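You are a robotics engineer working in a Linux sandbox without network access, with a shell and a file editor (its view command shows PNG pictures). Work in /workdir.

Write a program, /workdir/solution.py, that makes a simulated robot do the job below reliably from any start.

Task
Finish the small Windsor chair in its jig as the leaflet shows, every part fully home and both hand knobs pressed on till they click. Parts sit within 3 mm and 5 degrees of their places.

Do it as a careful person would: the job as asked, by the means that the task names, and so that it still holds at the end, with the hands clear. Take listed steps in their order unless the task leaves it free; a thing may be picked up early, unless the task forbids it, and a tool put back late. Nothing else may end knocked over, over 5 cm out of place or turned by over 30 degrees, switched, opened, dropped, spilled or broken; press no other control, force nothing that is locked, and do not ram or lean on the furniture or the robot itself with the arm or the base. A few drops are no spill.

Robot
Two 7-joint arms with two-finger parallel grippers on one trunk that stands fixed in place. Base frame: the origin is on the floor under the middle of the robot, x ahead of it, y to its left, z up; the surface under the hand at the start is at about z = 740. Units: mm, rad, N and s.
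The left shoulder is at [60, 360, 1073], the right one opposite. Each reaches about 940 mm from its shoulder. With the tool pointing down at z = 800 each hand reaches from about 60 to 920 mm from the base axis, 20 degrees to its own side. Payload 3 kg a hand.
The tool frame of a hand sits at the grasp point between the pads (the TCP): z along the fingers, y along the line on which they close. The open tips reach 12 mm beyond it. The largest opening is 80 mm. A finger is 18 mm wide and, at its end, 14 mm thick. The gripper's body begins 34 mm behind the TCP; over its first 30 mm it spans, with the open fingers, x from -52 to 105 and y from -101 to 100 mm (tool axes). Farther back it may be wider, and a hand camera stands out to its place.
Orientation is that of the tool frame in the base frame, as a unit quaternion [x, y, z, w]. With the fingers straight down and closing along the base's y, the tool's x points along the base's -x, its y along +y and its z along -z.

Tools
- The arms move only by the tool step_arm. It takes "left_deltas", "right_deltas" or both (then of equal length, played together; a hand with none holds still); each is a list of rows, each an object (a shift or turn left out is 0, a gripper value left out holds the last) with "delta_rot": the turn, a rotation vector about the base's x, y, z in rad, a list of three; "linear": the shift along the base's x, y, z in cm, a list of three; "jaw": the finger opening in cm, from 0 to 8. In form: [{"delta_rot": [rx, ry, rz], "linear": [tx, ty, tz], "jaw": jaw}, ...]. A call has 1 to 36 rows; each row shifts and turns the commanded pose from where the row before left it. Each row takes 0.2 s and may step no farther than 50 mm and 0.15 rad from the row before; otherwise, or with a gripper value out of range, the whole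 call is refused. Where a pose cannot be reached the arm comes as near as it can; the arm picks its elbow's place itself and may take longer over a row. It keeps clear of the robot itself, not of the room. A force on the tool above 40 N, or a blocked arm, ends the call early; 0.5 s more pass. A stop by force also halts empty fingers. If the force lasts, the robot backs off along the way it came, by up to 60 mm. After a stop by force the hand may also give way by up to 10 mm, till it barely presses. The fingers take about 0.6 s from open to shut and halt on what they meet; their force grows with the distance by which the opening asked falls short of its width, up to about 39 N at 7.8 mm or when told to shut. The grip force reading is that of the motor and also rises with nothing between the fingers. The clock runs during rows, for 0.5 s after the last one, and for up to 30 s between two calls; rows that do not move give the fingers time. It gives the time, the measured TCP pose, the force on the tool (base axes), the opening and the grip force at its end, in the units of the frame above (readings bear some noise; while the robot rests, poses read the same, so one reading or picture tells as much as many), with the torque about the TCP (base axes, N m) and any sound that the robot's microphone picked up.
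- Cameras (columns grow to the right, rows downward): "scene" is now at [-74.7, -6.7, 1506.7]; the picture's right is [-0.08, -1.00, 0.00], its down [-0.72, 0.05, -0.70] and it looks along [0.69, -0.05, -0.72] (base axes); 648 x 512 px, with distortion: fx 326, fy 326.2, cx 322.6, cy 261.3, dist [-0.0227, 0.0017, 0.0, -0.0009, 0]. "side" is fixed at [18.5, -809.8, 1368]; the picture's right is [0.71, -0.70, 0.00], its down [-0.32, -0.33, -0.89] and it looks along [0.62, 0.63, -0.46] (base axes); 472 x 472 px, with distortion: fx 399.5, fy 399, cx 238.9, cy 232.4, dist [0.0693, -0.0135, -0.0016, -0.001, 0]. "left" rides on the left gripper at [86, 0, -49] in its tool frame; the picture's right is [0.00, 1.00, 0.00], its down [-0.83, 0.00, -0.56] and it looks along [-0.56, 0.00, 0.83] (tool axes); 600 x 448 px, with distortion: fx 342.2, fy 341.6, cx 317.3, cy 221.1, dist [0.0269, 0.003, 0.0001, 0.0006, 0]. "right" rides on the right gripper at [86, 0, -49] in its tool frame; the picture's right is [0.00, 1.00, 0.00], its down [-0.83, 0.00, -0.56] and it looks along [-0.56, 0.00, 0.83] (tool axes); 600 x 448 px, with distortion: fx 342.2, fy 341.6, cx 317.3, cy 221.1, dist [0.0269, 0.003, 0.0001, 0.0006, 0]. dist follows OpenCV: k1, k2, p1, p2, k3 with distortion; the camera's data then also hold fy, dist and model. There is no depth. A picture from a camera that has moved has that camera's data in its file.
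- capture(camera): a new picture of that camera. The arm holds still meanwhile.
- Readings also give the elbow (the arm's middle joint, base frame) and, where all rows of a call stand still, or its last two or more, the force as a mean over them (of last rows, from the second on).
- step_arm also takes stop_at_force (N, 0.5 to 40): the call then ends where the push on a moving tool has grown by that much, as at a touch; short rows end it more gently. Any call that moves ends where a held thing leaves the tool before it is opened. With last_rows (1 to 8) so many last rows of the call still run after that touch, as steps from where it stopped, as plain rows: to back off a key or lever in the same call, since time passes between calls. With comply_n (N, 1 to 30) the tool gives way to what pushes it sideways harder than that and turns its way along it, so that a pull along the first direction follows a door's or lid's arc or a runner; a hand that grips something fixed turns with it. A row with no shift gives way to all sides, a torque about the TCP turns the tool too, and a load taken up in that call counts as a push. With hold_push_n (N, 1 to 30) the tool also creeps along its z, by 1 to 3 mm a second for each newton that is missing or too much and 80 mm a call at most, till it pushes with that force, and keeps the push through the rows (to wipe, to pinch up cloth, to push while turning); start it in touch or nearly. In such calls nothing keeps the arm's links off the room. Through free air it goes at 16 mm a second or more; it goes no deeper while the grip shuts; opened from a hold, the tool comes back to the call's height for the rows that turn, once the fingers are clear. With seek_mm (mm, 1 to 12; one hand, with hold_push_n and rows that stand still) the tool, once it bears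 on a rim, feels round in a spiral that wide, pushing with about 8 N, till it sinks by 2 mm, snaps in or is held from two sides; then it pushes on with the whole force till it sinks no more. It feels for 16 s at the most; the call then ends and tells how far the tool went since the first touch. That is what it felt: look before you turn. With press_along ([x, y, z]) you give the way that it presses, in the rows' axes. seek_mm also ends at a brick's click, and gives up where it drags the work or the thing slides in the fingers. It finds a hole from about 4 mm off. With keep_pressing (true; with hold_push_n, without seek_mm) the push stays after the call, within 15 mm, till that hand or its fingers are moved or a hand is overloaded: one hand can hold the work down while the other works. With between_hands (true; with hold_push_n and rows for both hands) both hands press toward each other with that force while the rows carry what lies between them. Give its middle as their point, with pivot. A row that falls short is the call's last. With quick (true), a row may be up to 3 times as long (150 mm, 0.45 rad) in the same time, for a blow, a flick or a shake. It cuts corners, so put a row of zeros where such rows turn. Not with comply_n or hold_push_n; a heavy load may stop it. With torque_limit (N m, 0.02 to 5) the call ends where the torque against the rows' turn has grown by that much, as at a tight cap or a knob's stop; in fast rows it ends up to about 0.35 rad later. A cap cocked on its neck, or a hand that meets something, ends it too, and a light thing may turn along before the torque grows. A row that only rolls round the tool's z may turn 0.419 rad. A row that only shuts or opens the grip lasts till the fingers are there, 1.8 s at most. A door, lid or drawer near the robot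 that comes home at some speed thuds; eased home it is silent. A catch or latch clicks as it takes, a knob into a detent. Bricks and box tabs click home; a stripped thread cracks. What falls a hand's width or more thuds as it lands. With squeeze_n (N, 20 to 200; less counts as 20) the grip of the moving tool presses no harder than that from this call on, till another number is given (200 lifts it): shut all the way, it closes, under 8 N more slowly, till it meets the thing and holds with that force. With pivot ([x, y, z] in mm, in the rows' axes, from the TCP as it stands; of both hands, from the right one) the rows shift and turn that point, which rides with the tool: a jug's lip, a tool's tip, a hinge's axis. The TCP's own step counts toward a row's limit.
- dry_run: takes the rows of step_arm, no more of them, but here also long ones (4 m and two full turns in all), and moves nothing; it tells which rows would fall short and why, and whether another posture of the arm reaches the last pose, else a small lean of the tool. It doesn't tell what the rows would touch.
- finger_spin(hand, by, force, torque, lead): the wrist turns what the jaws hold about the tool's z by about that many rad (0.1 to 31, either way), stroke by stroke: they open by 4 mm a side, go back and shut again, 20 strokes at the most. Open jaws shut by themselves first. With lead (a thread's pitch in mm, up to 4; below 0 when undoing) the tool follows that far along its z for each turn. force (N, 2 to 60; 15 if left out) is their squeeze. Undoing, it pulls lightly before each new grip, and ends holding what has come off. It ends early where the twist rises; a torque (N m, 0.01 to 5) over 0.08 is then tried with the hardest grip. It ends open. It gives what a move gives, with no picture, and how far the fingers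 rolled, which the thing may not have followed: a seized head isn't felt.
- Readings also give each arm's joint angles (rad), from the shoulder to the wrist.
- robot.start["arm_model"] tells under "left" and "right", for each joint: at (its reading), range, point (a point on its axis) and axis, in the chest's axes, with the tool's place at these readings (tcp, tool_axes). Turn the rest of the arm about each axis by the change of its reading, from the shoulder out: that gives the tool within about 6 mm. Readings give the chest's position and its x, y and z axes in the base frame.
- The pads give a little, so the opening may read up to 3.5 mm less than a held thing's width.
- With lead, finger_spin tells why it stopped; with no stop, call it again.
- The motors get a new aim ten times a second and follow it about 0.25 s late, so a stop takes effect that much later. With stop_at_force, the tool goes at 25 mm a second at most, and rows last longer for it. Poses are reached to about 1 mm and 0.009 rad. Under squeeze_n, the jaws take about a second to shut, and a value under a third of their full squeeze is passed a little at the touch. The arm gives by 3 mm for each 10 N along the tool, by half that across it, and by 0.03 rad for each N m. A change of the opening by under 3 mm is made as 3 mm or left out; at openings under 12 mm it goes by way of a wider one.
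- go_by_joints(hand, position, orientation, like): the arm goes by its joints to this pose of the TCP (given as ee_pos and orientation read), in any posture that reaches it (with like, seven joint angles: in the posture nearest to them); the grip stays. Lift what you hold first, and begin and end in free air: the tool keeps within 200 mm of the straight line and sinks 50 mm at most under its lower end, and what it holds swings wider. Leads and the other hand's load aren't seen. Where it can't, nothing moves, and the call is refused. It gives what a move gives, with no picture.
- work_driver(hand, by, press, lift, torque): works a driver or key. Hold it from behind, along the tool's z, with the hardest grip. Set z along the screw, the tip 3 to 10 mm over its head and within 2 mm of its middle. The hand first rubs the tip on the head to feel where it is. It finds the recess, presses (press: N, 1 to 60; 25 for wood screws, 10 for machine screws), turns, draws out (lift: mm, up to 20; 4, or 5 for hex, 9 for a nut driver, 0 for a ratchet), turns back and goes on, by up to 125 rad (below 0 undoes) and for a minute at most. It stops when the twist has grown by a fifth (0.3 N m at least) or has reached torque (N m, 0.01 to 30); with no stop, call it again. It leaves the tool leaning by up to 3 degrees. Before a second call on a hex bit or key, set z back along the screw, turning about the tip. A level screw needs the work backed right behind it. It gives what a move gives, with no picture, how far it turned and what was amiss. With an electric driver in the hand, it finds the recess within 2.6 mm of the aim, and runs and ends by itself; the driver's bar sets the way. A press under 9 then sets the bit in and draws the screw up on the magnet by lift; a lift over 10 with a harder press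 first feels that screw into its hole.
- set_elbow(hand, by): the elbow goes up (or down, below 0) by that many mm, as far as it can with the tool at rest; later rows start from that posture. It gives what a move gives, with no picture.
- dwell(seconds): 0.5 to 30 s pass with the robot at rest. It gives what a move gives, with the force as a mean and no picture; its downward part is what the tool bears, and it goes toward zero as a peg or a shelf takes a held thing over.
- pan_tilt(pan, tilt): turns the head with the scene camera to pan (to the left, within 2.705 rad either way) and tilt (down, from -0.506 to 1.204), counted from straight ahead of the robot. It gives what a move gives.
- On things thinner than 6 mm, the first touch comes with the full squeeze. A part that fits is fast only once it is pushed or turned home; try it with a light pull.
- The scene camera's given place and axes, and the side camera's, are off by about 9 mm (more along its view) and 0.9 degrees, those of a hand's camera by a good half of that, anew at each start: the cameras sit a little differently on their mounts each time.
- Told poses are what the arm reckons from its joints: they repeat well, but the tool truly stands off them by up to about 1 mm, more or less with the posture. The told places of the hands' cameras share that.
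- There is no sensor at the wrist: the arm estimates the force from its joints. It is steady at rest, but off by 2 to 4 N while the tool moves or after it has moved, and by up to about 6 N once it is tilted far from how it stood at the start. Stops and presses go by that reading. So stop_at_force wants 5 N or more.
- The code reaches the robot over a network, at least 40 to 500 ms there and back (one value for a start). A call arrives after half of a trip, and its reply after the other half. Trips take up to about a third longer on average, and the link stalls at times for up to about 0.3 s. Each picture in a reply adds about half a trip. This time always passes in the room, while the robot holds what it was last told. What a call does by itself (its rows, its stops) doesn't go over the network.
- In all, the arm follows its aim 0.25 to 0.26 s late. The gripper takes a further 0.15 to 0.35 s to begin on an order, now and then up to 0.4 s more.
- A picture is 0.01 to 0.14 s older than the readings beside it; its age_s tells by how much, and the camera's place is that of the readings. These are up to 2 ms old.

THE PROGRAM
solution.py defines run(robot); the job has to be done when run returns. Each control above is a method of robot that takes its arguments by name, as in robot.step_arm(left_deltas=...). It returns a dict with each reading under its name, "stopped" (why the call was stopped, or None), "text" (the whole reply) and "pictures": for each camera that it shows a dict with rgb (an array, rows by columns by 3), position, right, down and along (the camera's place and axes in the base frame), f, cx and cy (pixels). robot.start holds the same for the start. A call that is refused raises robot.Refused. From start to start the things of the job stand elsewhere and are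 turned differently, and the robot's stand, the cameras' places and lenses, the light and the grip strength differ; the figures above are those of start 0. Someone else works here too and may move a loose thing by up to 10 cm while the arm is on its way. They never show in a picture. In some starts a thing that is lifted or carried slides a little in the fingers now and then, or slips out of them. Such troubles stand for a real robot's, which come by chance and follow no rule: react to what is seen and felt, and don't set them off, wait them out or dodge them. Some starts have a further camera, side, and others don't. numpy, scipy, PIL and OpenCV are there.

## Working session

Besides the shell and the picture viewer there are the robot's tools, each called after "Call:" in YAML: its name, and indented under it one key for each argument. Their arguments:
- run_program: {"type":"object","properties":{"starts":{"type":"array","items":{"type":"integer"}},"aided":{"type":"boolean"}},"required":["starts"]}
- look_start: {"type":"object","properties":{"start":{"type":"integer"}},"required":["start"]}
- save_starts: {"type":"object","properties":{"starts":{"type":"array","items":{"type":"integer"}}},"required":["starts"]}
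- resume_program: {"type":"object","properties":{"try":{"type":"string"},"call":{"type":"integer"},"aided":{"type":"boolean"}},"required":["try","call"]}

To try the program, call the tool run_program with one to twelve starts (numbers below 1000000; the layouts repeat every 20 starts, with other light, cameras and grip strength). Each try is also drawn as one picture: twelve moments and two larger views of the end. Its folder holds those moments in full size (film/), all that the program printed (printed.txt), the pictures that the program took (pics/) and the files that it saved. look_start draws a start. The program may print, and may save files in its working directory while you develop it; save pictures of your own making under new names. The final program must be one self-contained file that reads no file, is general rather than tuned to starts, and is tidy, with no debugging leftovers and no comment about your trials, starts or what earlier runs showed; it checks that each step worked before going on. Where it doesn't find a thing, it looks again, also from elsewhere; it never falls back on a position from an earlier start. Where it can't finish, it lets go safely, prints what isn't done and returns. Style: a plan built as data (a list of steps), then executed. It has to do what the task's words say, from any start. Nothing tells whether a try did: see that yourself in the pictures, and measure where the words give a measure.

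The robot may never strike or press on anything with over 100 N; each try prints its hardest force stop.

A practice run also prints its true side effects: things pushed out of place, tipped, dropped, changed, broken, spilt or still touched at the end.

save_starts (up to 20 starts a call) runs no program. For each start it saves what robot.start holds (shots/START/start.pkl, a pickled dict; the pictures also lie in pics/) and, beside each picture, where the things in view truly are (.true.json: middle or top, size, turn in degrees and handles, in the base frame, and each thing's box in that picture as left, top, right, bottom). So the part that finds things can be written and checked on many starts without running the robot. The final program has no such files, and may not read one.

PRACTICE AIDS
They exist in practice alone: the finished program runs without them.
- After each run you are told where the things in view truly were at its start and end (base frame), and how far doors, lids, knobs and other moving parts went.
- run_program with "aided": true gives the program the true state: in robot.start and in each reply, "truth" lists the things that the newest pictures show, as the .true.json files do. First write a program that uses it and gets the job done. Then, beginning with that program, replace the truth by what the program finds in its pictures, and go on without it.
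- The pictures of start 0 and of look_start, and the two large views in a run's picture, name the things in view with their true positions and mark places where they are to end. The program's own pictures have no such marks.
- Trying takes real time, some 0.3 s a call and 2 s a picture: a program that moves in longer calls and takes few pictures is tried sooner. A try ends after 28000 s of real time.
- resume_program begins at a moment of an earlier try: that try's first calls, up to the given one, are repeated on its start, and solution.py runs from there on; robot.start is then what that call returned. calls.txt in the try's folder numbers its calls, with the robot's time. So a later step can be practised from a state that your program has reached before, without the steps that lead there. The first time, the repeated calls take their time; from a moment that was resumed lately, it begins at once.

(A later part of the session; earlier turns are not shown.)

```bash
cd /workdir && cat src/c_vision.py src/e_cal.py
```

```text
# ---------------------------------------------------------------- pictures

FAR = 1e6


class View:
    """A picture with its camera. base is the robot's frame; mount corrects the camera's told place."""

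    def __init__(self, picture, base=Pose(), mount=Pose()):
        self.rgb = picture["rgb"].astype(np.float32)
        u, _, vt = np.linalg.svd(np.array([picture["right"], picture["down"], picture["along"]], float).T)
        self.told = Pose(picture["position"], u @ vt)
        self.pose = base * self.told * mount
        self.focal = np.array([picture["f"], picture.get("fy", picture["f"])], float)
        self.centre = np.array([picture["cx"], picture["cy"]], float)
        self.dist = np.array(picture.get("dist", np.zeros(5)), float)
        self.depth = np.full(self.rgb.shape[:2], FAR, np.float32)

    def project(self, points, pose=None):
        q = (pose or self.pose).local(points)
        x, y = np.moveaxis(np.clip(q[..., :2] / np.maximum(q[..., 2:], 1e-3), -3, 3), -1, 0)
        r2 = np.minimum(x * x + y * y, 3)
        k1, k2, p1, p2, k3 = self.dist
        gain = 1 + r2 * (k1 + r2 * (k2 + r2 * k3))
        return self.centre + self.focal * np.stack([x * gain + 2 * p1 * x * y + p2 * (r2 + 2 * x * x),
                                                    y * gain + 2 * p2 * x * y + p1 * (r2 + 2 * y * y)], -1)

    def sample(self, image, pixels, smooth=cv2.INTER_LINEAR):
        pixels = np.asarray(pixels, np.float32)
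        return cv2.remap(image, pixels[..., 0], pixels[..., 1], smooth, borderMode=cv2.BORDER_REPLICATE)

    def shows(self, points):
        """Which points lie in the picture with nothing known in front of them."""
        pixels, depth = self.project(points), self.pose.local(points)[..., 2]
        height, width = self.depth.shape
        inside = ((pixels > 3) & (pixels < (width - 4, height - 4))).all(-1) & (depth > 20)
        u, v = np.moveaxis(np.where(inside[..., None], pixels, 0).round().astype(int), -1, 0)
        return inside & (depth < self.depth[v, u])

    def behind(self, things, rim=2, ahead=0.0):
        """This view without what lies behind the given (shape, pose) pairs, or up to so far ahead of them."""
        faces = np.concatenate([pose(s.contour(pose.local(self.pose.p))[1])
                                for shape, pose in things for s in shape.solids] + [np.zeros((0, 4, 3))])
        corners = self.pose.local(faces)
        order = [k for k in np.argsort(-corners[..., 2].mean(1)) if corners[k, :, 2].min() > 5]
        index = np.full(self.depth.shape, -1, np.int32)
        for k, face in zip(order, self.project(faces[order]).round().astype(np.int32)):
            cv2.fillConvexPoly(index, face, int(k))
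        v, u = np.nonzero(index >= 0)
        rays = (np.c_[u, v] - self.centre) / self.focal
        rays = np.c_[rays / (1 + self.dist[0] * (rays ** 2).sum(1, keepdims=True)), np.ones(len(u))]
        normals, k = np.cross(corners[:, 2] - corners[:, 0], corners[:, 3] - corners[:, 1]), index[v, u]
        reach = (normals * corners[:, 0]).sum(1)[k] / np.minimum((normals[k] * rays).sum(1), -1e-9)
        depth = np.full_like(self.depth, FAR)
        depth[v, u] = np.clip(reach, corners[..., 2].min(1)[k], corners[..., 2].max(1)[k]) - ahead
        view = copy.copy(self)
        view.depth = np.minimum(self.depth, cv2.erode(depth, np.ones((2 * rim + 1,) * 2, np.uint8)))
        return view

    def less(self, backdrop):
        """What has changed since an earlier picture from the same place."""
        gain = np.median((self.rgb + 1) / (backdrop.rgb + 1), axis=(0, 1))
        view = copy.copy(self)
        view.rgb = 50 * np.tanh(np.abs(self.rgb - gain * backdrop.rgb) / 40)
        return view

    def outline(self, shape, pose, spacing=2.0):
        """Points on the thing's silhouette (in its own frame) and the outward directions there (in the picture)."""
        contours = [s.contour(pose.local(self.pose.p)) for s in shape.solids]
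        edges, faces = (np.concatenate(c) for c in zip(*contours))
        ends = self.project(pose(edges))
        along = ends[:, 1] - ends[:, 0]
        reached = np.r_[0, np.cumsum(np.linalg.norm(along, axis=1))]
        marks = np.interp(np.arange(spacing / 2, reached[-1], max(spacing, reached[-1] / 600)),
                          reached, np.arange(len(reached)))
        index, share = marks.astype(int), (marks % 1)[:, None]
        points = edges[index, 0] * (1 - share) + edges[index, 1] * share
        normals = unit(along[index]) @ np.array([[0, 1], [-1, 0]])
        pixels = self.project(pose(points))
        keep = self.shows(pose(points))
        if keep.any():
            corner = pixels[keep].min(0) - 4
            mask = np.zeros((3 * (pixels[keep].max(0) + 4 - corner)).astype(int)[::-1], np.uint8)
            for face in (3 * (self.project(pose(faces)) - corner)).round().astype(np.int32):
                cv2.fillConvexPoly(mask, face, 1)
            u, v = (3 * (pixels[keep] + 1.2 * normals[keep] - corner)).round().astype(int).T
            keep[keep] = mask[v, u] == 0
        return points[keep], normals[keep]

    def edges(self, shape, pose, reach):
        """Seeks the thing's edge across its silhouette: points, directions, pixels found and their weights."""
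        points, normals = self.outline(shape, pose)
        if len(points) == 0:
            return points, normals, normals, np.zeros(0)
        pixels = self.project(pose(points))
        steps = np.arange(-reach - 2, reach + 2.01, 0.25)
        across = pixels[:, None] + steps[:, None] * normals[:, None]
        aside = normals[:, None] @ np.array([[0, 0.8], [-0.8, 0]])
        colours = sum(self.sample(self.rgb, across + k * aside, cv2.INTER_CUBIC) for k in (-1, 0, 1)) / 3
        fall = -4 * ndimage.gaussian_filter1d(colours, 2.5, axis=1, order=1, mode="nearest")
        strength = np.linalg.norm(fall, axis=2) if reach < 1.6 or shape.tint is None else fall @ unit(shape.tint)
        peaks = (strength >= np.roll(strength, 1, 1)) & (strength > np.roll(strength, -1, 1))
        score = np.where(peaks & (np.abs(steps) <= reach), strength, 0) * np.exp(-0.5 * (steps / reach) ** 2)
        rows, best = np.arange(len(points)), score.argmax(1)
        weight = np.where(score[rows, best] > 0, np.clip((strength[rows, best] - 1.5) / 5, 0, 1), 0)
        # The lens blurs light, not pixel values, so the edge lies where the light falls off fastest.
        steepness = np.linalg.norm(fall * np.abs(colours) ** 1.2, axis=2)
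        best = np.clip(np.where(np.abs(steps - steps[best, None]) < 0.8, steepness, -1).argmax(1), 1, len(steps) - 2)
        a, b, c = (steepness[rows, best + k] for k in (-1, 0, 1))
        offset = steps[best] + 0.125 * np.clip((c - a) / np.maximum(2 * b - a - c, 1e-6), -1, 1)
        return points, normals, pixels + offset[:, None] * normals, weight


FLAT = (30, 30, 0.01, 1e-5, 1e-5, 0.5)
FREE = (30, 30, 30, 0.5, 0.5, 0.5)


def misfit(view, pose, edges):
    points, normals, found, weight = edges
    return ((view.project(pose(points)) - found) * normals).sum(1) * np.sqrt(weight)


def fit(shape, pose, views, freedom=FLAT, reach=6.0, frame=None):
    """Moves a shape onto its edges in the views. Gives its pose and the share of its silhouette that is confirmed.

    freedom says how far it may be off: mm along, then rad about, the axes of the frame."""
    frame = frame or Pose(pose.p)
    inside, d = frame.inverse() * pose, np.zeros(6)

    def moved(q):
        return frame * Pose().nudged(q * freedom) * inside

    for r in [r for r in (reach, reach * 0.7, reach * 0.45) if r > 2] + [2, 2, 1.5, 1.2]:
        found = [(v, v.edges(shape, moved(d), r)) for v in views]
        if sum(e[3].sum() for _, e in found) < 5:
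            return pose, 0.0

        def errors(q):
            at = moved(q)
            return np.concatenate([misfit(v, at, e) for v, e in found])

        jacobian = np.stack([errors(d + 1e-4 * k) for k in np.eye(6)], 1) / 1e-4 - errors(d)[:, None] / 1e-4
        for _ in range(4):
            e0 = errors(d)
            weighted = jacobian.T / (1 + (e0 / (0.25 * r)) ** 2) / r ** 2
            d = d - np.linalg.solve(weighted @ jacobian + np.eye(6), weighted @ e0 + d)
    return moved(d), support(shape, moved(d), views)


def likeliest(shape, guesses, views):
    """Of (penalty, pose) guesses that differ little from the first, the pose whose silhouette lies best on edges."""
    penalties, poses = zip(*guesses)
    scores = -len(views) * np.array(penalties)
    for view in views:
        points, normals = view.outline(shape, poses[0])
        if len(points) > 5:
            blur = max(0.8, 0.6 * view.focal[0] / np.linalg.norm(poses[0](points) - view.pose.p, axis=1).mean())
            pixels = view.project(np.array([pose(points) for pose in poses]))
            fall = sum(normals[:, k, None] * view.sample(ndimage.gaussian_filter(view.rgb, (blur, blur, 0), order), pixels)
                       for k, order in enumerate([(0, 1, 0), (1, 0, 0)]))
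            strength = blur * np.linalg.norm(fall, axis=2)
            scores += (strength / (strength + 5)).sum(1) / max(len(points), 30)
    return poses[scores.argmax()]


def support(shape, pose, views):
    """The share of a thing's silhouette that lies on edges in the views."""
    hits = []
    for view in views:
        points, normals, found, weight = view.edges(shape, pose, 1.5)
        hits.append(weight * (np.abs(((view.project(pose(points)) - found) * normals).sum(1)) < 0.9))
    hits = np.concatenate(hits)
    return float(hits.sum() / max(len(hits), 15))


def search(stencil, views, area, yaws, cell=2.5, count=1):
    """Where a thing's level outlines best match the views: a list of (score, pose), the best first.

    stencil holds (polygon, tint) pairs, area is (x from, x to, y from, y to)."""
    xs, ys = np.arange(area[0], area[1], cell), np.arange(area[2], area[3], cell)
    layers = {}
    for polygon, tint in stencil:
        closed = np.vstack([polygon, polygon[:1]]) if len(polygon) > 2 else np.asarray(polygon, float)
        reached = np.r_[0, np.cumsum(np.linalg.norm(np.diff(closed, axis=0), axis=1))]
        marks = np.interp(np.linspace(0, reached[-1], int(reached[-1] / 1.5) + 1, endpoint=False),
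                          reached, np.arange(len(reached)))
        index = marks.astype(int)
        along = closed[index + 1] - closed[index]
        layers.setdefault((round(float(closed[0, 2]), 1), tint), []).append(
            np.hstack([closed[index] + along * (marks % 1)[:, None], np.cross(unit(along), Z)]))
    layers = {key: np.concatenate(value) for key, value in layers.items()}
    radius = int(max(np.linalg.norm(v[:, :2], axis=1).max() for v in layers.values()) / cell) + 2
    size = [cv2.getOptimalDFTSize(len(a) + 2 * radius) for a in (ys, xs)]
    grid = np.stack(np.meshgrid(area[0] + cell * (np.arange(size[1]) - radius),
                                area[2] + cell * (np.arange(size[0]) - radius)), -1)
    fields = {key: fft.rfft2(slopes(views, grid, *key)) for key in layers}
    total = sum(len(v) for v in layers.values())
    best, best_yaw = np.full((len(ys), len(xs)), -1.0), np.zeros((len(ys), len(xs)))
    for yaw in yaws:
        spectrum = 0
        for key, marks in layers.items():
            column, row, _ = (np.round(marks[:, :3] @ about(Z, yaw).T / cell).astype(int) + radius).T
            kernel = np.zeros((2, *size), np.float32)
            for k, weights in enumerate((marks[:, 3:] @ about(Z, yaw).T).T[:2]):
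                np.add.at(kernel[k], (row, column), weights / total)
            spectrum = spectrum + (fields[key] * np.conj(fft.rfft2(kernel))).sum(0)
        score = fft.irfft2(spectrum, size)[:len(ys), :len(xs)]
        best_yaw[score > best] = yaw
        best = np.maximum(best, score)
    found = []
    for _ in range(count):
        row, column = np.unravel_index(best.argmax(), best.shape)
        found.append((float(best[row, column]), level(xs[column], ys[row], 0, best_yaw[row, column])))
        best[np.hypot(xs - xs[column], ys[:, None] - ys[row]) < 15] = -1
    return found


def slopes(views, grid, height, tint):
    """The direction in which a tint falls off, over a level grid, as a mean of the views that show each place."""
    points = np.dstack([grid, np.full(grid.shape[:2], height)])
    total, seen = 0, 0
    for view in views:
        pixels = view.project(points)
        image = cv2.GaussianBlur(np.sqrt(view.rgb) @ np.float32(unit(tint)), (0, 0), 0.7)
        flat = cv2.GaussianBlur(view.sample(image, pixels), (0, 0), 0.7)
        fall = -np.array(np.gradient(flat)[::-1])
        shown = view.shows(points)
        total = total + shown * fall / (np.hypot(*fall) + 0.12)
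        seen = seen + shown
    return (total / np.maximum(seen, min(len(views), 1.5))).astype(np.float32)


def calibrate(views):
    """From several pictures of the four leg ends: how the camera sits on its mount, and where the robot stands."""
    scale = np.array([5, 5, 10, 0.01, 0.01, 0.01, 20, 20, 20, 0.001, 0.001, 0.1])
    found = []
    for view in views:
        _, guess = search(DISCS.stencil(2, 0), [view], (-45, 45, -45, 45), np.arange(-10, 11, 2), 1.5)[0]
        seat, _ = fit(DISCS, guess, [view], (10, 10, 15, 0.02, 0.02, 0.05), 8)
        seat, share = fit(DISCS, seat, [view], FREE, 3)
        if share > 0.6:
            found.append((view, view.project(seat(LEG_ENDS))))
    if len(found) < 5:
        raise Trouble("the leg ends on the seat can't be made out")
    guess = found[0][0].told * found[0][0].pose.inverse()

    def solution(q):
        return Pose().nudged(q[:6] * scale[:6]), guess.nudged(q[6:] * scale[6:])

    def errors(q):
        mount, seat = solution(q)
        return np.concatenate([(v.project(seat(LEG_ENDS), v.told * mount) - seen).ravel() / 0.5
                               for v, seen in found] + [q])
    solved = least_squares(errors, np.zeros(12), loss="soft_l1")
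    if np.median(np.abs(solved.fun)) > 1.5:
        raise Trouble("the pictures of the seat don't agree")
    mount, seat = solution(solved.x)
    return mount, seat.inverse()
```

```bash
cd /workdir && cat src/d_arm.py
```

```text
# ---------------------------------------------------------------- hands

CAMERA = Pose((86, 0, -49), np.array([[0, 1, 0], [-0.8264, 0, -0.5631], [-0.5631, 0, 0.8264]]).T)
BODY = np.array([[(-21, 21), (-102, 102), (-66, -34)], [(-32, 32), (-104, 104), (-112, -66)],
                 [(-53, -20), (-17, 17), (-82, -42)], [(76, 109), (-15, 15), (-82, -47)],
                 [(20, 80), (-8, 8), (-97, -62)], [(-45, 45), (-26, 26), (-295, -105)],
                 [(-36, 36), (-36, 36), (-295, -105)], [(-26, 26), (-45, 45), (-295, -105)],
                 [(-28, 28), (0, 92), (-148, -108)]], float)
UPPER_ARM, FOREARM, WRIST_OFFSET, HAND_LENGTH, ELBOW_KINK = 326.6, 392.8, 88.0, 207.0, 0.2116
# Balls round the forearm, as (back from the wrist, toward its flat side, radius).
FOREARM_BALLS = np.array([(0, 0, 60), (0, 75, 56), (95, 75, 50), (180, 45, 56), (265, 10, 64), (370, 0, 85)], float)


@cache
def ball(radius):
    return Shape([lathe(list(radius * heading(np.arange(-60.0, 61, 30))[:, 1::-1]), sides=10)], spacing=25)


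def hand_boxes(opening):
    """The hand as blocks in its tool frame: two finger tips, two finger roots, then the body."""
    w = opening / 2
    return np.concatenate([[[(-9, 9), (w, w + 14), (-12, 12)], [(-9, 9), (-w - 14, -w), (-12, 12)],
                            [(-10, 10), (w + 6, w + 26), (-34, -12)], [(-10, 10), (-w - 26, -w - 6), (-34, -12)]], BODY])


@cache
def hand_shape(opening):
    return Shape([box(*b) for b in hand_boxes(opening)], spacing=14)


def aimed(target, azimuth, elevation, distance, aside=0.0, ahead=0.0):
    """The tool pose from which the hand's camera looks down at a target."""
    R = hand_axes(azimuth, 55.7 - elevation)
    eye = np.asarray(target, float) - R @ CAMERA.R @ (aside, ahead, distance)
    return Pose(eye - R @ CAMERA.p, R)


class Trouble(Exception):
    """Something didn't go as planned."""


class Blocked(Trouble):
    """A hand can't get to where it should."""


class Lost(Trouble):
    """A part isn't where it was thought to be."""

    def __init__(self, thing, how="isn't where it was"):
        super().__init__(f"the {thing.kind.name} {how}")
        thing.lost, thing.measured = True, False


@dataclass
class Load:
    """What a hand holds: the thing, its pose in the tool's frame and its width between the fingers."""
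    thing: object
    pose: Pose
    width: float


@dataclass
class Posture:
    """How an arm stands: its wrist and elbow, the direction of its forearm and that of the forearm's flat side."""
    wrist: np.ndarray
    elbow: np.ndarray
    forearm: np.ndarray
    flat: np.ndarray

    @property
    def centres(self):
        return self.wrist + FOREARM_BALLS[:, :2] @ np.array([-self.forearm, self.flat])

    @property
    def balls(self):
        return [(ball(radius), Pose(centre)) for centre, radius in zip(self.centres, FOREARM_BALLS[:, 2])]


class Hand:
    """One arm with its gripper and camera. All poses are in the seat's frame, in which the robot stands at base."""

    def __init__(self, robot, side, readings):
        self.robot, self.side, self.readings = robot, side, readings
        self.sign = 1 if side == "left" else -1
        self.base, self.mount = Pose(), Pose()
        self.rest = Pose((450, 450 * self.sign, 1150), hand_axes(0))
        self.load = None
        self.barred = []
        self.clicked = False

    def reading(self, name):
        return np.array(self.readings[f"{self.side}_{name}"], float)

    @property
    def pose(self):
        return self.base * Pose(self.reading("ee_pos"), Rotation.from_quat(self.reading("orientation")).as_matrix())

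    @property
    def opening(self):
        return float(self.reading("opening"))

    @property
    def force(self):
        return self.base.R @ self.reading("contact_force")

    @property
    def shoulder(self):
        return self.base((60, 360 * self.sign, 1073))

    @property
    def shape(self):
        return hand_shape(round(self.opening))

    def azimuth(self, pose):
        """The hand's heading, counted so that the wrist's end stops don't lie between any two of them."""
        middle = bearing(pose.p - self.shoulder) - 45 * self.sign
        return middle + wrap(bearing(pose.R[:, 1]) - 90 - middle)

    @property
    def posture(self):
        """How the arm stands now, from its joint readings."""
        model = self.readings["arm_model"][self.side]
        link, points, axes = self.base * Pose(self.readings["chest position"]), [], []
        for point, axis, angle in zip(model["point"], model["axis"], self.reading("joint angles") - model["at"]):
            points.append(link(point))
            axes.append(link.R @ axis)
            R = turn(angle * np.array(axis))
            link = link * Pose(point - R @ point, R)
        return Posture(points[5], points[3], -self.sign * axes[4], -self.sign * axes[5])

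    def posture_at(self, pose):
        """How the arm would stand in this pose with its elbow up."""
        z, shoulder = pose.R[:, 2], self.shoulder
        flange = pose.p - HAND_LENGTH * z
        out = unit((flange - shoulder) * (1, 1, 0))
        across = unit(out - z * (out @ z))
        for _ in range(4):
            line = flange - WRIST_OFFSET * across - shoulder
            length = min(max(np.linalg.norm(line), 150), UPPER_ARM + FOREARM - 0.5)
            ahead = line / np.linalg.norm(line)
            down = unit(ahead * ahead[2] - Z)
            bend = np.arccos((length ** 2 + FOREARM ** 2 - UPPER_ARM ** 2) / (2 * length * FOREARM))
            forearm = np.cos(bend + ELBOW_KINK) * ahead + np.sin(bend + ELBOW_KINK) * down
            across = unit(forearm - z * (forearm @ z) + 0.3 * across)
        wrist = flange - WRIST_OFFSET * across
        elbow = wrist - FOREARM * (np.cos(bend) * ahead + np.sin(bend) * down)
        return Posture(wrist, elbow, forearm, self.sign * np.cross(z, across))

    def strain(self, pose):
        """How near the arm is to its limits in this pose: 0 is at ease, over 1 out of reach."""
        posture = self.posture_at(pose)
        line = posture.wrist - self.shoulder
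        length, twist = np.linalg.norm(line), self.sign * (self.azimuth(pose) - bearing(pose.p - self.shoulder))
        raised = np.cross(pose.R[:, 2], posture.forearm) @ unit((-line[1], line[0], 0))
        return max(0, (length - 650) / 55, (350 - length) / 80, (twist - 75) / 32, (-165 - twist) / 32,
                   (raised + 0.1) / 0.6, (330 - self.base.local(pose.p)[0]) / 110)

    def is_barred(self, pose):
        """Whether the hand has lately failed to get to a pose much like this one."""
        return any(pose.near(other, 80) for other in self.barred)

    def between(self, here, there, pace=45.0):
        """Evenly spaced poses that lead from here to there."""
        a, b = self.azimuth(here), self.azimuth(there)
        first = about(Z, -a) @ here.R
        rest = Rotation.from_matrix(about(Z, -b) @ there.R @ first.T).as_rotvec()
        angle = np.hypot(np.radians(b - a), np.linalg.norm(rest)) + min(np.radians(abs(b - a)), abs(rest[2]))
        n = int(max(np.linalg.norm(there.p - here.p) / pace, angle / (0.003 * min(pace, 45)))) + 1
        return [Pose(here.p + s * (there.p - here.p), about(Z, a + s * (b - a)) @ turn(s * rest) @ first)
                for s in np.arange(1, n + 1) / n]

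    def through(self, poses, pace=45.0):
        path = [self.pose]
        for there in poses:
            if not path[-1].near(there, 0.05):
                path += self.between(path[-1], there, pace)
        return path

    def row(self, step):
        return {"linear": list(step[:3] @ self.base.R / 10), "delta_rot": list(step[3:] @ self.base.R)}

    def call(self, control, **arguments):
        try:
            reply = getattr(self.robot, control)(**arguments)
        except self.robot.Refused as refusal:
            raise Trouble(f"the robot refused {control}: {refusal}") from refusal
        self.readings.update(reply)
        self.clicked |= any(sound in str(reply.get("heard")) for sound in ("snap", "click"))
        counted(self, control, reply)  #D
        return reply

    def play(self, rows, **options):
        for first in range(0, len(rows), 36):
            reply = self.call("step_arm", **{f"{self.side}_deltas": rows[first:first + 36]}, **options)
            if self.load and self.opening < 0.4 * self.load.width:
                thing, self.load = self.load.thing, None
                thing.pose, thing.holder = Pose(self.pose.p), None
                raise Lost(thing, "slipped out of the fingers")
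            if reply["stopped"]:
                break
        return reply

    def reaches(self, *poses):
        """Asks the robot whether the hand can go through these poses."""
        path = self.through(poses)
        path = path[:-1:len(path) // 35 + 1] + path[-1:]
        rows = [self.row(a.to(b)) for a, b in zip(path, path[1:])]
        if not rows:
            return True
        reply = self.call("dry_run", **{f"{self.side}_deltas": rows})
        short(self, path, reply)  #D
        return "fall short" not in reply["text"]

    def go(self, *poses, pace=45.0, jaw=None):
        """Moves through the poses at pace mm a row and makes sure that the hand has arrived."""
        path = self.through(poses, pace)
        if len(path) == 1 and jaw is None:
            return
        rows = [self.row(a.to(b)) for a, b in zip(path, path[1:])] + [self.row(np.zeros(6))]
        if jaw is not None:
            rows[0]["jaw"] = jaw / 10
        reply = self.play(rows)
        off = self.pose.to(path[-1])
        if reply["stopped"] or np.linalg.norm(off[:3]) > 8 or np.linalg.norm(off[3:]) > 0.08:
            raise Blocked(f"the {self.side} hand didn't arrive: {reply['stopped'] or 'out of reach'}")

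    def follow(self, way, jaw=None):
        """Goes along a way, putting the elbow right before and after its last stretch."""
        pace = 35 if self.load else 45
        self.go(*way[:-1], pace=pace, jaw=jaw)
        self.raise_elbow()
        if not way[-1].near(way[-2], 0.05):
            self.go(way[-1], pace=pace)
            self.raise_elbow()

    def raise_elbow(self):
        """Brings the elbow back up if it has swung aside."""
        for _ in range(2):
            posture = self.posture
            aside = (posture.elbow - self.shoulder) @ unit(np.cross(Z, posture.wrist - self.shoulder))
            if abs(aside) > 45:
                self.call("set_elbow", hand=self.side, by=300)
                note("  elbow", self.side, aside, self.reading("joint angles"), self.posture.wrist - self.posture_at(self.pose).wrist)  #D

    @property
    def winding(self):
        """How far the first and third joints have turned against each other."""
        return abs(self.reading("joint angles")[2])

    def unwind(self):
        """Turns the upper arm straight again; this needs free air round the hand."""
        like = self.reading("joint angles")
        like[0], like[2] = like[0] + like[2], 0
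        self.call("go_by_joints", hand=self.side, position=list(self.reading("ee_pos")),
                  orientation=list(self.reading("orientation")), like=list(like))
        note("  unwound", self.side, like, self.reading("joint angles"))  #D

    def shift(self, by, pace=45.0, **options):
        """Shifts the hand without turning it."""
        n = int(np.linalg.norm(by) / pace) + 1
        return self.play([self.row(np.r_[by, 0, 0, 0] / n)] * n, **options)

    def settle(self, target, point=(0, 0, 0), within=0.35):
        """Shifts the hand till a point that rides with it is at the target."""
        for _ in range(3):
            off = target - self.pose(point)
            if np.linalg.norm(off * (1, 1, 0.4)) < within:
                break
            self.shift(off)

    def grip(self, opening, **options):
        return self.play([{"jaw": opening / 10}], **options)

    def look(self):
        view = View(self.call("capture", camera=self.side)["pictures"][self.side], self.base, self.mount)
        view.hand = self.pose
        return view.behind([(Shape(self.shape.solids[:4]), self.pose)], 5)
```

```bash
cd /workdir && cat src/f_plan.py src/z_dbg.py
```

```text
# ---------------------------------------------------------------- planning

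ROOMY = 25.0


@dataclass(eq=False)
class Thing:
    """Something on the bench. Parts have a kind, and a holder while they belong in the rack or the block."""
    shape: Shape
    pose: Pose
    kind: Kind = None
    holder: object = None
    home: bool = False
    measured: bool = False
    lost: bool = False


@dataclass
class Grasp:
    """How a hand takes a thing and sets it in: the thing's pose at both ends, as turned for this hold."""
    hand: Hand
    thing: Thing
    hold: Hold
    start: Pose
    goal: Pose


def ranked(options, extra):
    """Yields (cost, item) pairs from the best on, with extra(item) added to each cost; infinite ones are left out."""
    heap = [(cost, k, False, item) for k, (cost, item) in enumerate(options) if cost < np.inf]
    heapq.heapify(heap)
    while heap:
        cost, k, complete, item = heapq.heappop(heap)
        if complete:
            yield cost, item
        elif (cost := cost + extra(item)) < np.inf:
            heapq.heappush(heap, (cost, k, True, item))


def cheapest(options, extra):
    return next(ranked(options, extra), (np.inf, None))


def effort(hand, poses):
    strain = max(hand.strain(pose) for pose in poses)
    return 3 * strain ** 2 if strain < 1 and not any(map(hand.is_barred, poses)) else np.inf


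def crowding(gap):
    return (max(0, 20 - gap) / 8) ** 2 if gap > 5 else np.inf


class Room:
    """The space round a hand, given by points on all that it must keep clear of."""

    def __init__(self, hand, things):
        self.hand = hand
        self.points = np.concatenate([pose(shape.points) for shape, pose in things])
        self.tree = cKDTree(self.points)

    def gap(self, pose, opening):
        """How far the hand and forearm stay from everything; the fingers need less room, so their gap counts more."""
        boxes = hand_boxes(opening)
        middles, halves = boxes.mean(2), np.diff(boxes)[..., 0] / 2
        lowest = pose(middles)[:, 2] - halves @ np.abs(pose.R[2])
        q = pose.local(self.points[self.points[:, 2] > lowest.min() - 2 * ROOMY]).astype(np.float32)
        q = q[(np.abs(q - (28, 0, -140)) < (81 + ROOMY, 104 + ROOMY, 155 + ROOMY)).all(1)]
        outside = np.maximum(np.abs(q[:, None] - middles) - halves, 0)
        gaps = np.minimum(np.sqrt((outside ** 2).sum(2).min(0, initial=1e4)), lowest - BENCH + 4)
        arm = self.tree.query(self.hand.posture_at(pose).centres, distance_upper_bound=130)[0] - FOREARM_BALLS[:, 2]
        return min(2.5 * gaps[:4].min(), gaps[4:].min(), arm.min() - 10)

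    def loaded_gap(self, pose, opening):
        gap, load = self.gap(pose, opening), self.hand.load
        if load:
            points = (pose * load.pose)(load.thing.shape.points[::3])
            gap = min(gap, self.tree.query(points, distance_upper_bound=2 * ROOMY)[0].min(), points[:, 2].min() - BENCH)
        return gap

    def blocked(self, eye, targets):
        """The share of the lines of sight that pass close by something."""
        lines = [target + unit(eye - target) * np.arange(25, np.linalg.norm(eye - target), 5)[:, None] for target in targets]
        return np.mean([self.tree.query(line, distance_upper_bound=9)[0].min() < 9 for line in lines])

    def route(self, goal, opening):
        """A short way to the goal that keeps its distance: up, across (perhaps round the front) and down."""
        hand, here = self.hand, self.hand.pose
        ends = [(end.p, 0.8 * self.loaded_gap(end, opening) - 1) for end in (here, goal)]
        strain = max(1.0, hand.strain(here) + 0.1)

        def fault(way):
            worst = 0
            for pose in hand.through(way, 20)[1:]:
                wanted = min([ROOMY] + [gap + 0.25 * np.linalg.norm((pose.p - end)[:2]) for end, gap in ends])
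                gap = self.loaded_gap(pose, opening)
                if gap < min(0.5 * wanted, wanted - 4):
                    return np.inf
                worst = max(worst, 150 * (wanted - gap), 2000 * (hand.strain(pose) - strain))
            return worst

        options = []
        for height in np.arange(min(here.p[2], goal.p[2]), 430, 30):
            first, last = (end.shifted(max(0, height - end.p[2]) * Z) for end in (here, goal))
            across = hand.between(first, last)
            for detour in (0 * X, -80 * X, 80 * hand.sign * Y - 80 * X, 160 * hand.sign * Y - 80 * X):
                way = [first, across[(len(across) - 1) // 2].shifted(detour), last, goal]
                options.append((np.linalg.norm(np.diff([here.p] + [w.p for w in way], axis=0), axis=1).sum(), way))
        return next((way for _, way in islice(ranked(options, fault), 5) if hand.reaches(*way)), None)

    def vantage(self, targets, azimuth, elevation, distance, aside, sight):
        """A pose from which the hand sees the targets past all that is in sight, as near to the wish as can be."""
        targets = np.reshape(targets, (-1, 3))
        options = [((a / 35) ** 2 + ((e - elevation) / 15) ** 2 + 6 * (d - 1), (azimuth + a, e, d * distance))
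                   for a in range(-170, 180, 10) for e in elevation + np.arange(-50, 51, 10) if 12 < e < 92
                   for d in (1, 1.15, 1.3, 1.6, 2)]

        def trouble(option):
            pose = aimed(targets.mean(0), *option, aside)
            cost = effort(self.hand, [pose])
            if cost == np.inf or self.gap(pose, 80) < ROOMY:
                return np.inf
            return cost + 5 * sight.blocked(pose(CAMERA.p), targets)

        option = cheapest(options, trouble)[1]
        if option is None:
            raise Blocked(f"the {self.hand.side} hand finds no place to look from")
        return aimed(targets.mean(0), *option, aside)


def rise(kind, pose, hold):
    """How far a hand must go up from its hold till the fingers are well over the part."""
    return max(40, pose(kind.shape.points)[:, 2].max() - (pose * hold.tool).p[2] + 35)


def best_spin(room, kind, pose, hold, stroke):
    """The cost and the pose of a part, turned so that the hand has most room to come down on it with this hold."""
    hand, heights = room.hand, np.arange(0, stroke + rise(kind, pose, hold) + 1, 20)

    def crowded(spun):
        worst = 0
        for height in heights:
            if worst < np.inf:
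                worst = max(worst, crowding(room.gap((spun * hold.tool).shifted(height * Z), hold.width + 12)))
        return worst

    options = []
    for spun in (pose * level(0, 0, 0, spin) for spin in kind.spins):
        tool = spun * hold.tool
        if abs(tool.R[2, 1]) < 0.15 and tool.R[2, 2] < -0.4:
            twist = wrap(hand.azimuth(tool) - bearing(tool.p - hand.shoulder))
            options.append((effort(hand, [tool, tool.shifted(heights[-1] * Z)]) + (twist / 120) ** 2, spun))
    return cheapest(options, crowded)


def plan_grasp(rooms, home):
    """The best way to take a part to its home; rooms holds a room for each (hand, part) that may be used."""
    ends, found = {}, {}

    def both_ends(option):
        hand, thing, hold = option
        if (hand, hold) not in ends:
            ends[hand, hold] = best_spin(rooms[hand, thing], thing.kind, home, hold, thing.kind.stroke)
        placing, goal = ends[hand, hold]
        if goal is None:
            return np.inf
        taking, start = best_spin(rooms[hand, thing], thing.kind, thing.pose, hold, 0)
        found[option] = Grasp(hand, thing, hold, start, goal)
        return placing + taking

    options = [(hold.cost + np.linalg.norm(thing.pose.p - home.p) / 1000 + 0.5 * (hand.sign * thing.pose.p[1] < 0),
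                (hand, thing, hold)) for hand, thing in rooms for hold in thing.kind.holds]
    cost, option = cheapest(options, both_ends)
    if option is None:
        raise Blocked("neither hand can take the part to its place")
    found[option].cost = cost  #D
    return found[option]


import pickle, time, os
np.set_printoptions(suppress=True, linewidth=200, precision=2)
DBG = dict(calls=0, t=0.0, pics=0, log=None, quiet=False)
def ps(p): return '%s yaw %.1f lean %s' % (np.round(p.p, 1), p.yaw, np.round(np.degrees(p.R[:2, 2]), 1))
def note(*a):
    line = '[%d %.0fs cpu%.0f] ' % (DBG['calls'], DBG['t'], time.process_time()) + ' '.join(('%.2f' % x) if isinstance(x, float) else str(x) for x in a)
    if DBG['log'] == 'print': print(line); return
    with open('log.txt', 'a') as f: f.write(line.replace('np.float64', '') + '\n')
def counted(h, control, r):
    DBG['calls'] += 1; DBG['t'] = r.get('t', DBG['t'])
    if control == 'capture': return
    if control in ('dry_run', 'set_elbow'): return
    extra = [l for l in r['text'].split('\n') if l.strip() and not l.startswith(('t:', 'left_', 'right_', 'chest', 'head', 'left joints', 'right joints', 'truth'))]
    if extra or r.get('stopped'): note('  !', h.side, control, h.pose.p, 'F', h.force, 'open', h.opening, str(extra).replace('the force on the tool changed by as much as was asked; the commanded pose now lies on the row\'s line, as far along as the tool got','FORCE')[:330])
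def short(h, path, r):
    if 'fall short' not in r['text']: return
    import re
    k = int(re.search(r'row (\d+)', r['text']).group(1)); o = DBG['shop'].other(h)
    room = Room(h, [(o.shape, o.pose)] + o.posture.balls)
    note('  dry', h.side, r['text'][r['text'].index('('):][:70], 'of', len(path) - 1, 'gap', round(room.gap(path[k], h.opening)), round(room.gap(path[k - 1], h.opening)), 'strain', float(h.strain(path[k])), path[k].p, h.reading('joint angles'))
def st(h, tag=''): note(tag, h.side, h.pose.p, 'F', h.force, 'T', h.reading('wrist_torque'), 'open', h.opening)
def pk(p): return (p.p, p.R)
def keep(v, h, tag=''):
    d = dict(v.__dict__, rgb=cv2.imencode('.png', v.rgb.astype(np.uint8))[1], pose=pk(v.pose), told=pk(v.told), depth=cv2.imencode('.png', np.minimum(v.depth, 65000).astype(np.uint16))[1], hand=pk(h.pose), opening=h.opening, side=h.side)
    v.tag = 'p%03d' % DBG['calls']
    pickle.dump(d, open(v.tag + '.pkl', 'wb')); return v
def case(what, thing, hand, expected, views, backdrop, pose):
    pickle.dump(dict(what=what, kind=sname(thing), tool=pk(hand.pose), expected=pk(expected), pose=pk(pose), backdrop=backdrop.tag if len(views) > 2 else None,
                     views=[(v.tag, pk(v.pose), cv2.imencode('.png', np.minimum(v.depth, 65000).astype(np.uint16))[1]) for v in views[:2]]), open('case%03d.pkl' % DBG['calls'], 'wb'))
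def truth(h, name):
    return [(np.round(h.base(t['centre']), 1).tolist(), t['yaw'], t['tilt']) for t in h.readings.get('truth', []) if name in t['name']]
SHAPES = dict(SEAT=SEAT, JIG=JIG, RACK=RACK, BLOCK=BLOCK, REST=REST, LEAFLET=LEAFLET, OTHER_KIT=OTHER_KIT, UNEXPLORED=UNEXPLORED)
KINDS = dict(WEDGE=WEDGE, LONG=LONG, SHORT=SHORT, POST=POST, RAIL=RAIL, KNOB=KNOB, CREST=CREST)
SHAPES.update({k: v.shape for k, v in KINDS.items()})
def sname(t): return [k for k, v in SHAPES.items() if v is t.shape][0]
def save_state(shop, tag=None):
    s = dict(calls=DBG['calls'], tag=tag, readings={k: v for k, v in shop.hands[0].readings.items() if k not in ('pictures', 'arm_model')}, hands=[(pk(h.base), pk(h.mount)) for h in shop.hands],
             things=[(sname(t), pk(t.pose), shop.things.index(t.holder) if t.holder in shop.things else None, t.home) for t in shop.things], measured=[t.measured for t in shop.things], worker=[getattr(shop, 'worker', None) is h for h in shop.hands])
    pickle.dump(s, open('state%03d.pkl' % DBG['calls'], 'wb')); note('STATE', tag)
def load_state(shop, f):
    s = pickle.load(open(f, 'rb')); DBG['calls'] = s['calls']
    rd = shop.hands[0].readings; rd.setdefault('arm_model', pickle.load(open('/workdir/shots/0/start.pkl', 'rb'))['arm_model'])
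    for k, v in s['readings'].items(): rd.setdefault(k, v)
    for h, (b, m) in zip(shop.hands, s['hands']): h.base, h.mount = Pose(*b), Pose(*m)
    shop.things = [Thing(SHAPES[n], Pose(*p), KINDS.get(n), None, home) for n, p, _, home in s['things']]
    for t, (_, _, k, _) in zip(shop.things, s['things']): t.holder = None if k is None else shop.things[k]
    for t, m in zip(shop.things, s.get('measured', [])): t.measured = m
    for h, w in zip(shop.hands, s.get('worker', [0, 1])):
        if w: shop.worker = h
    return s
```

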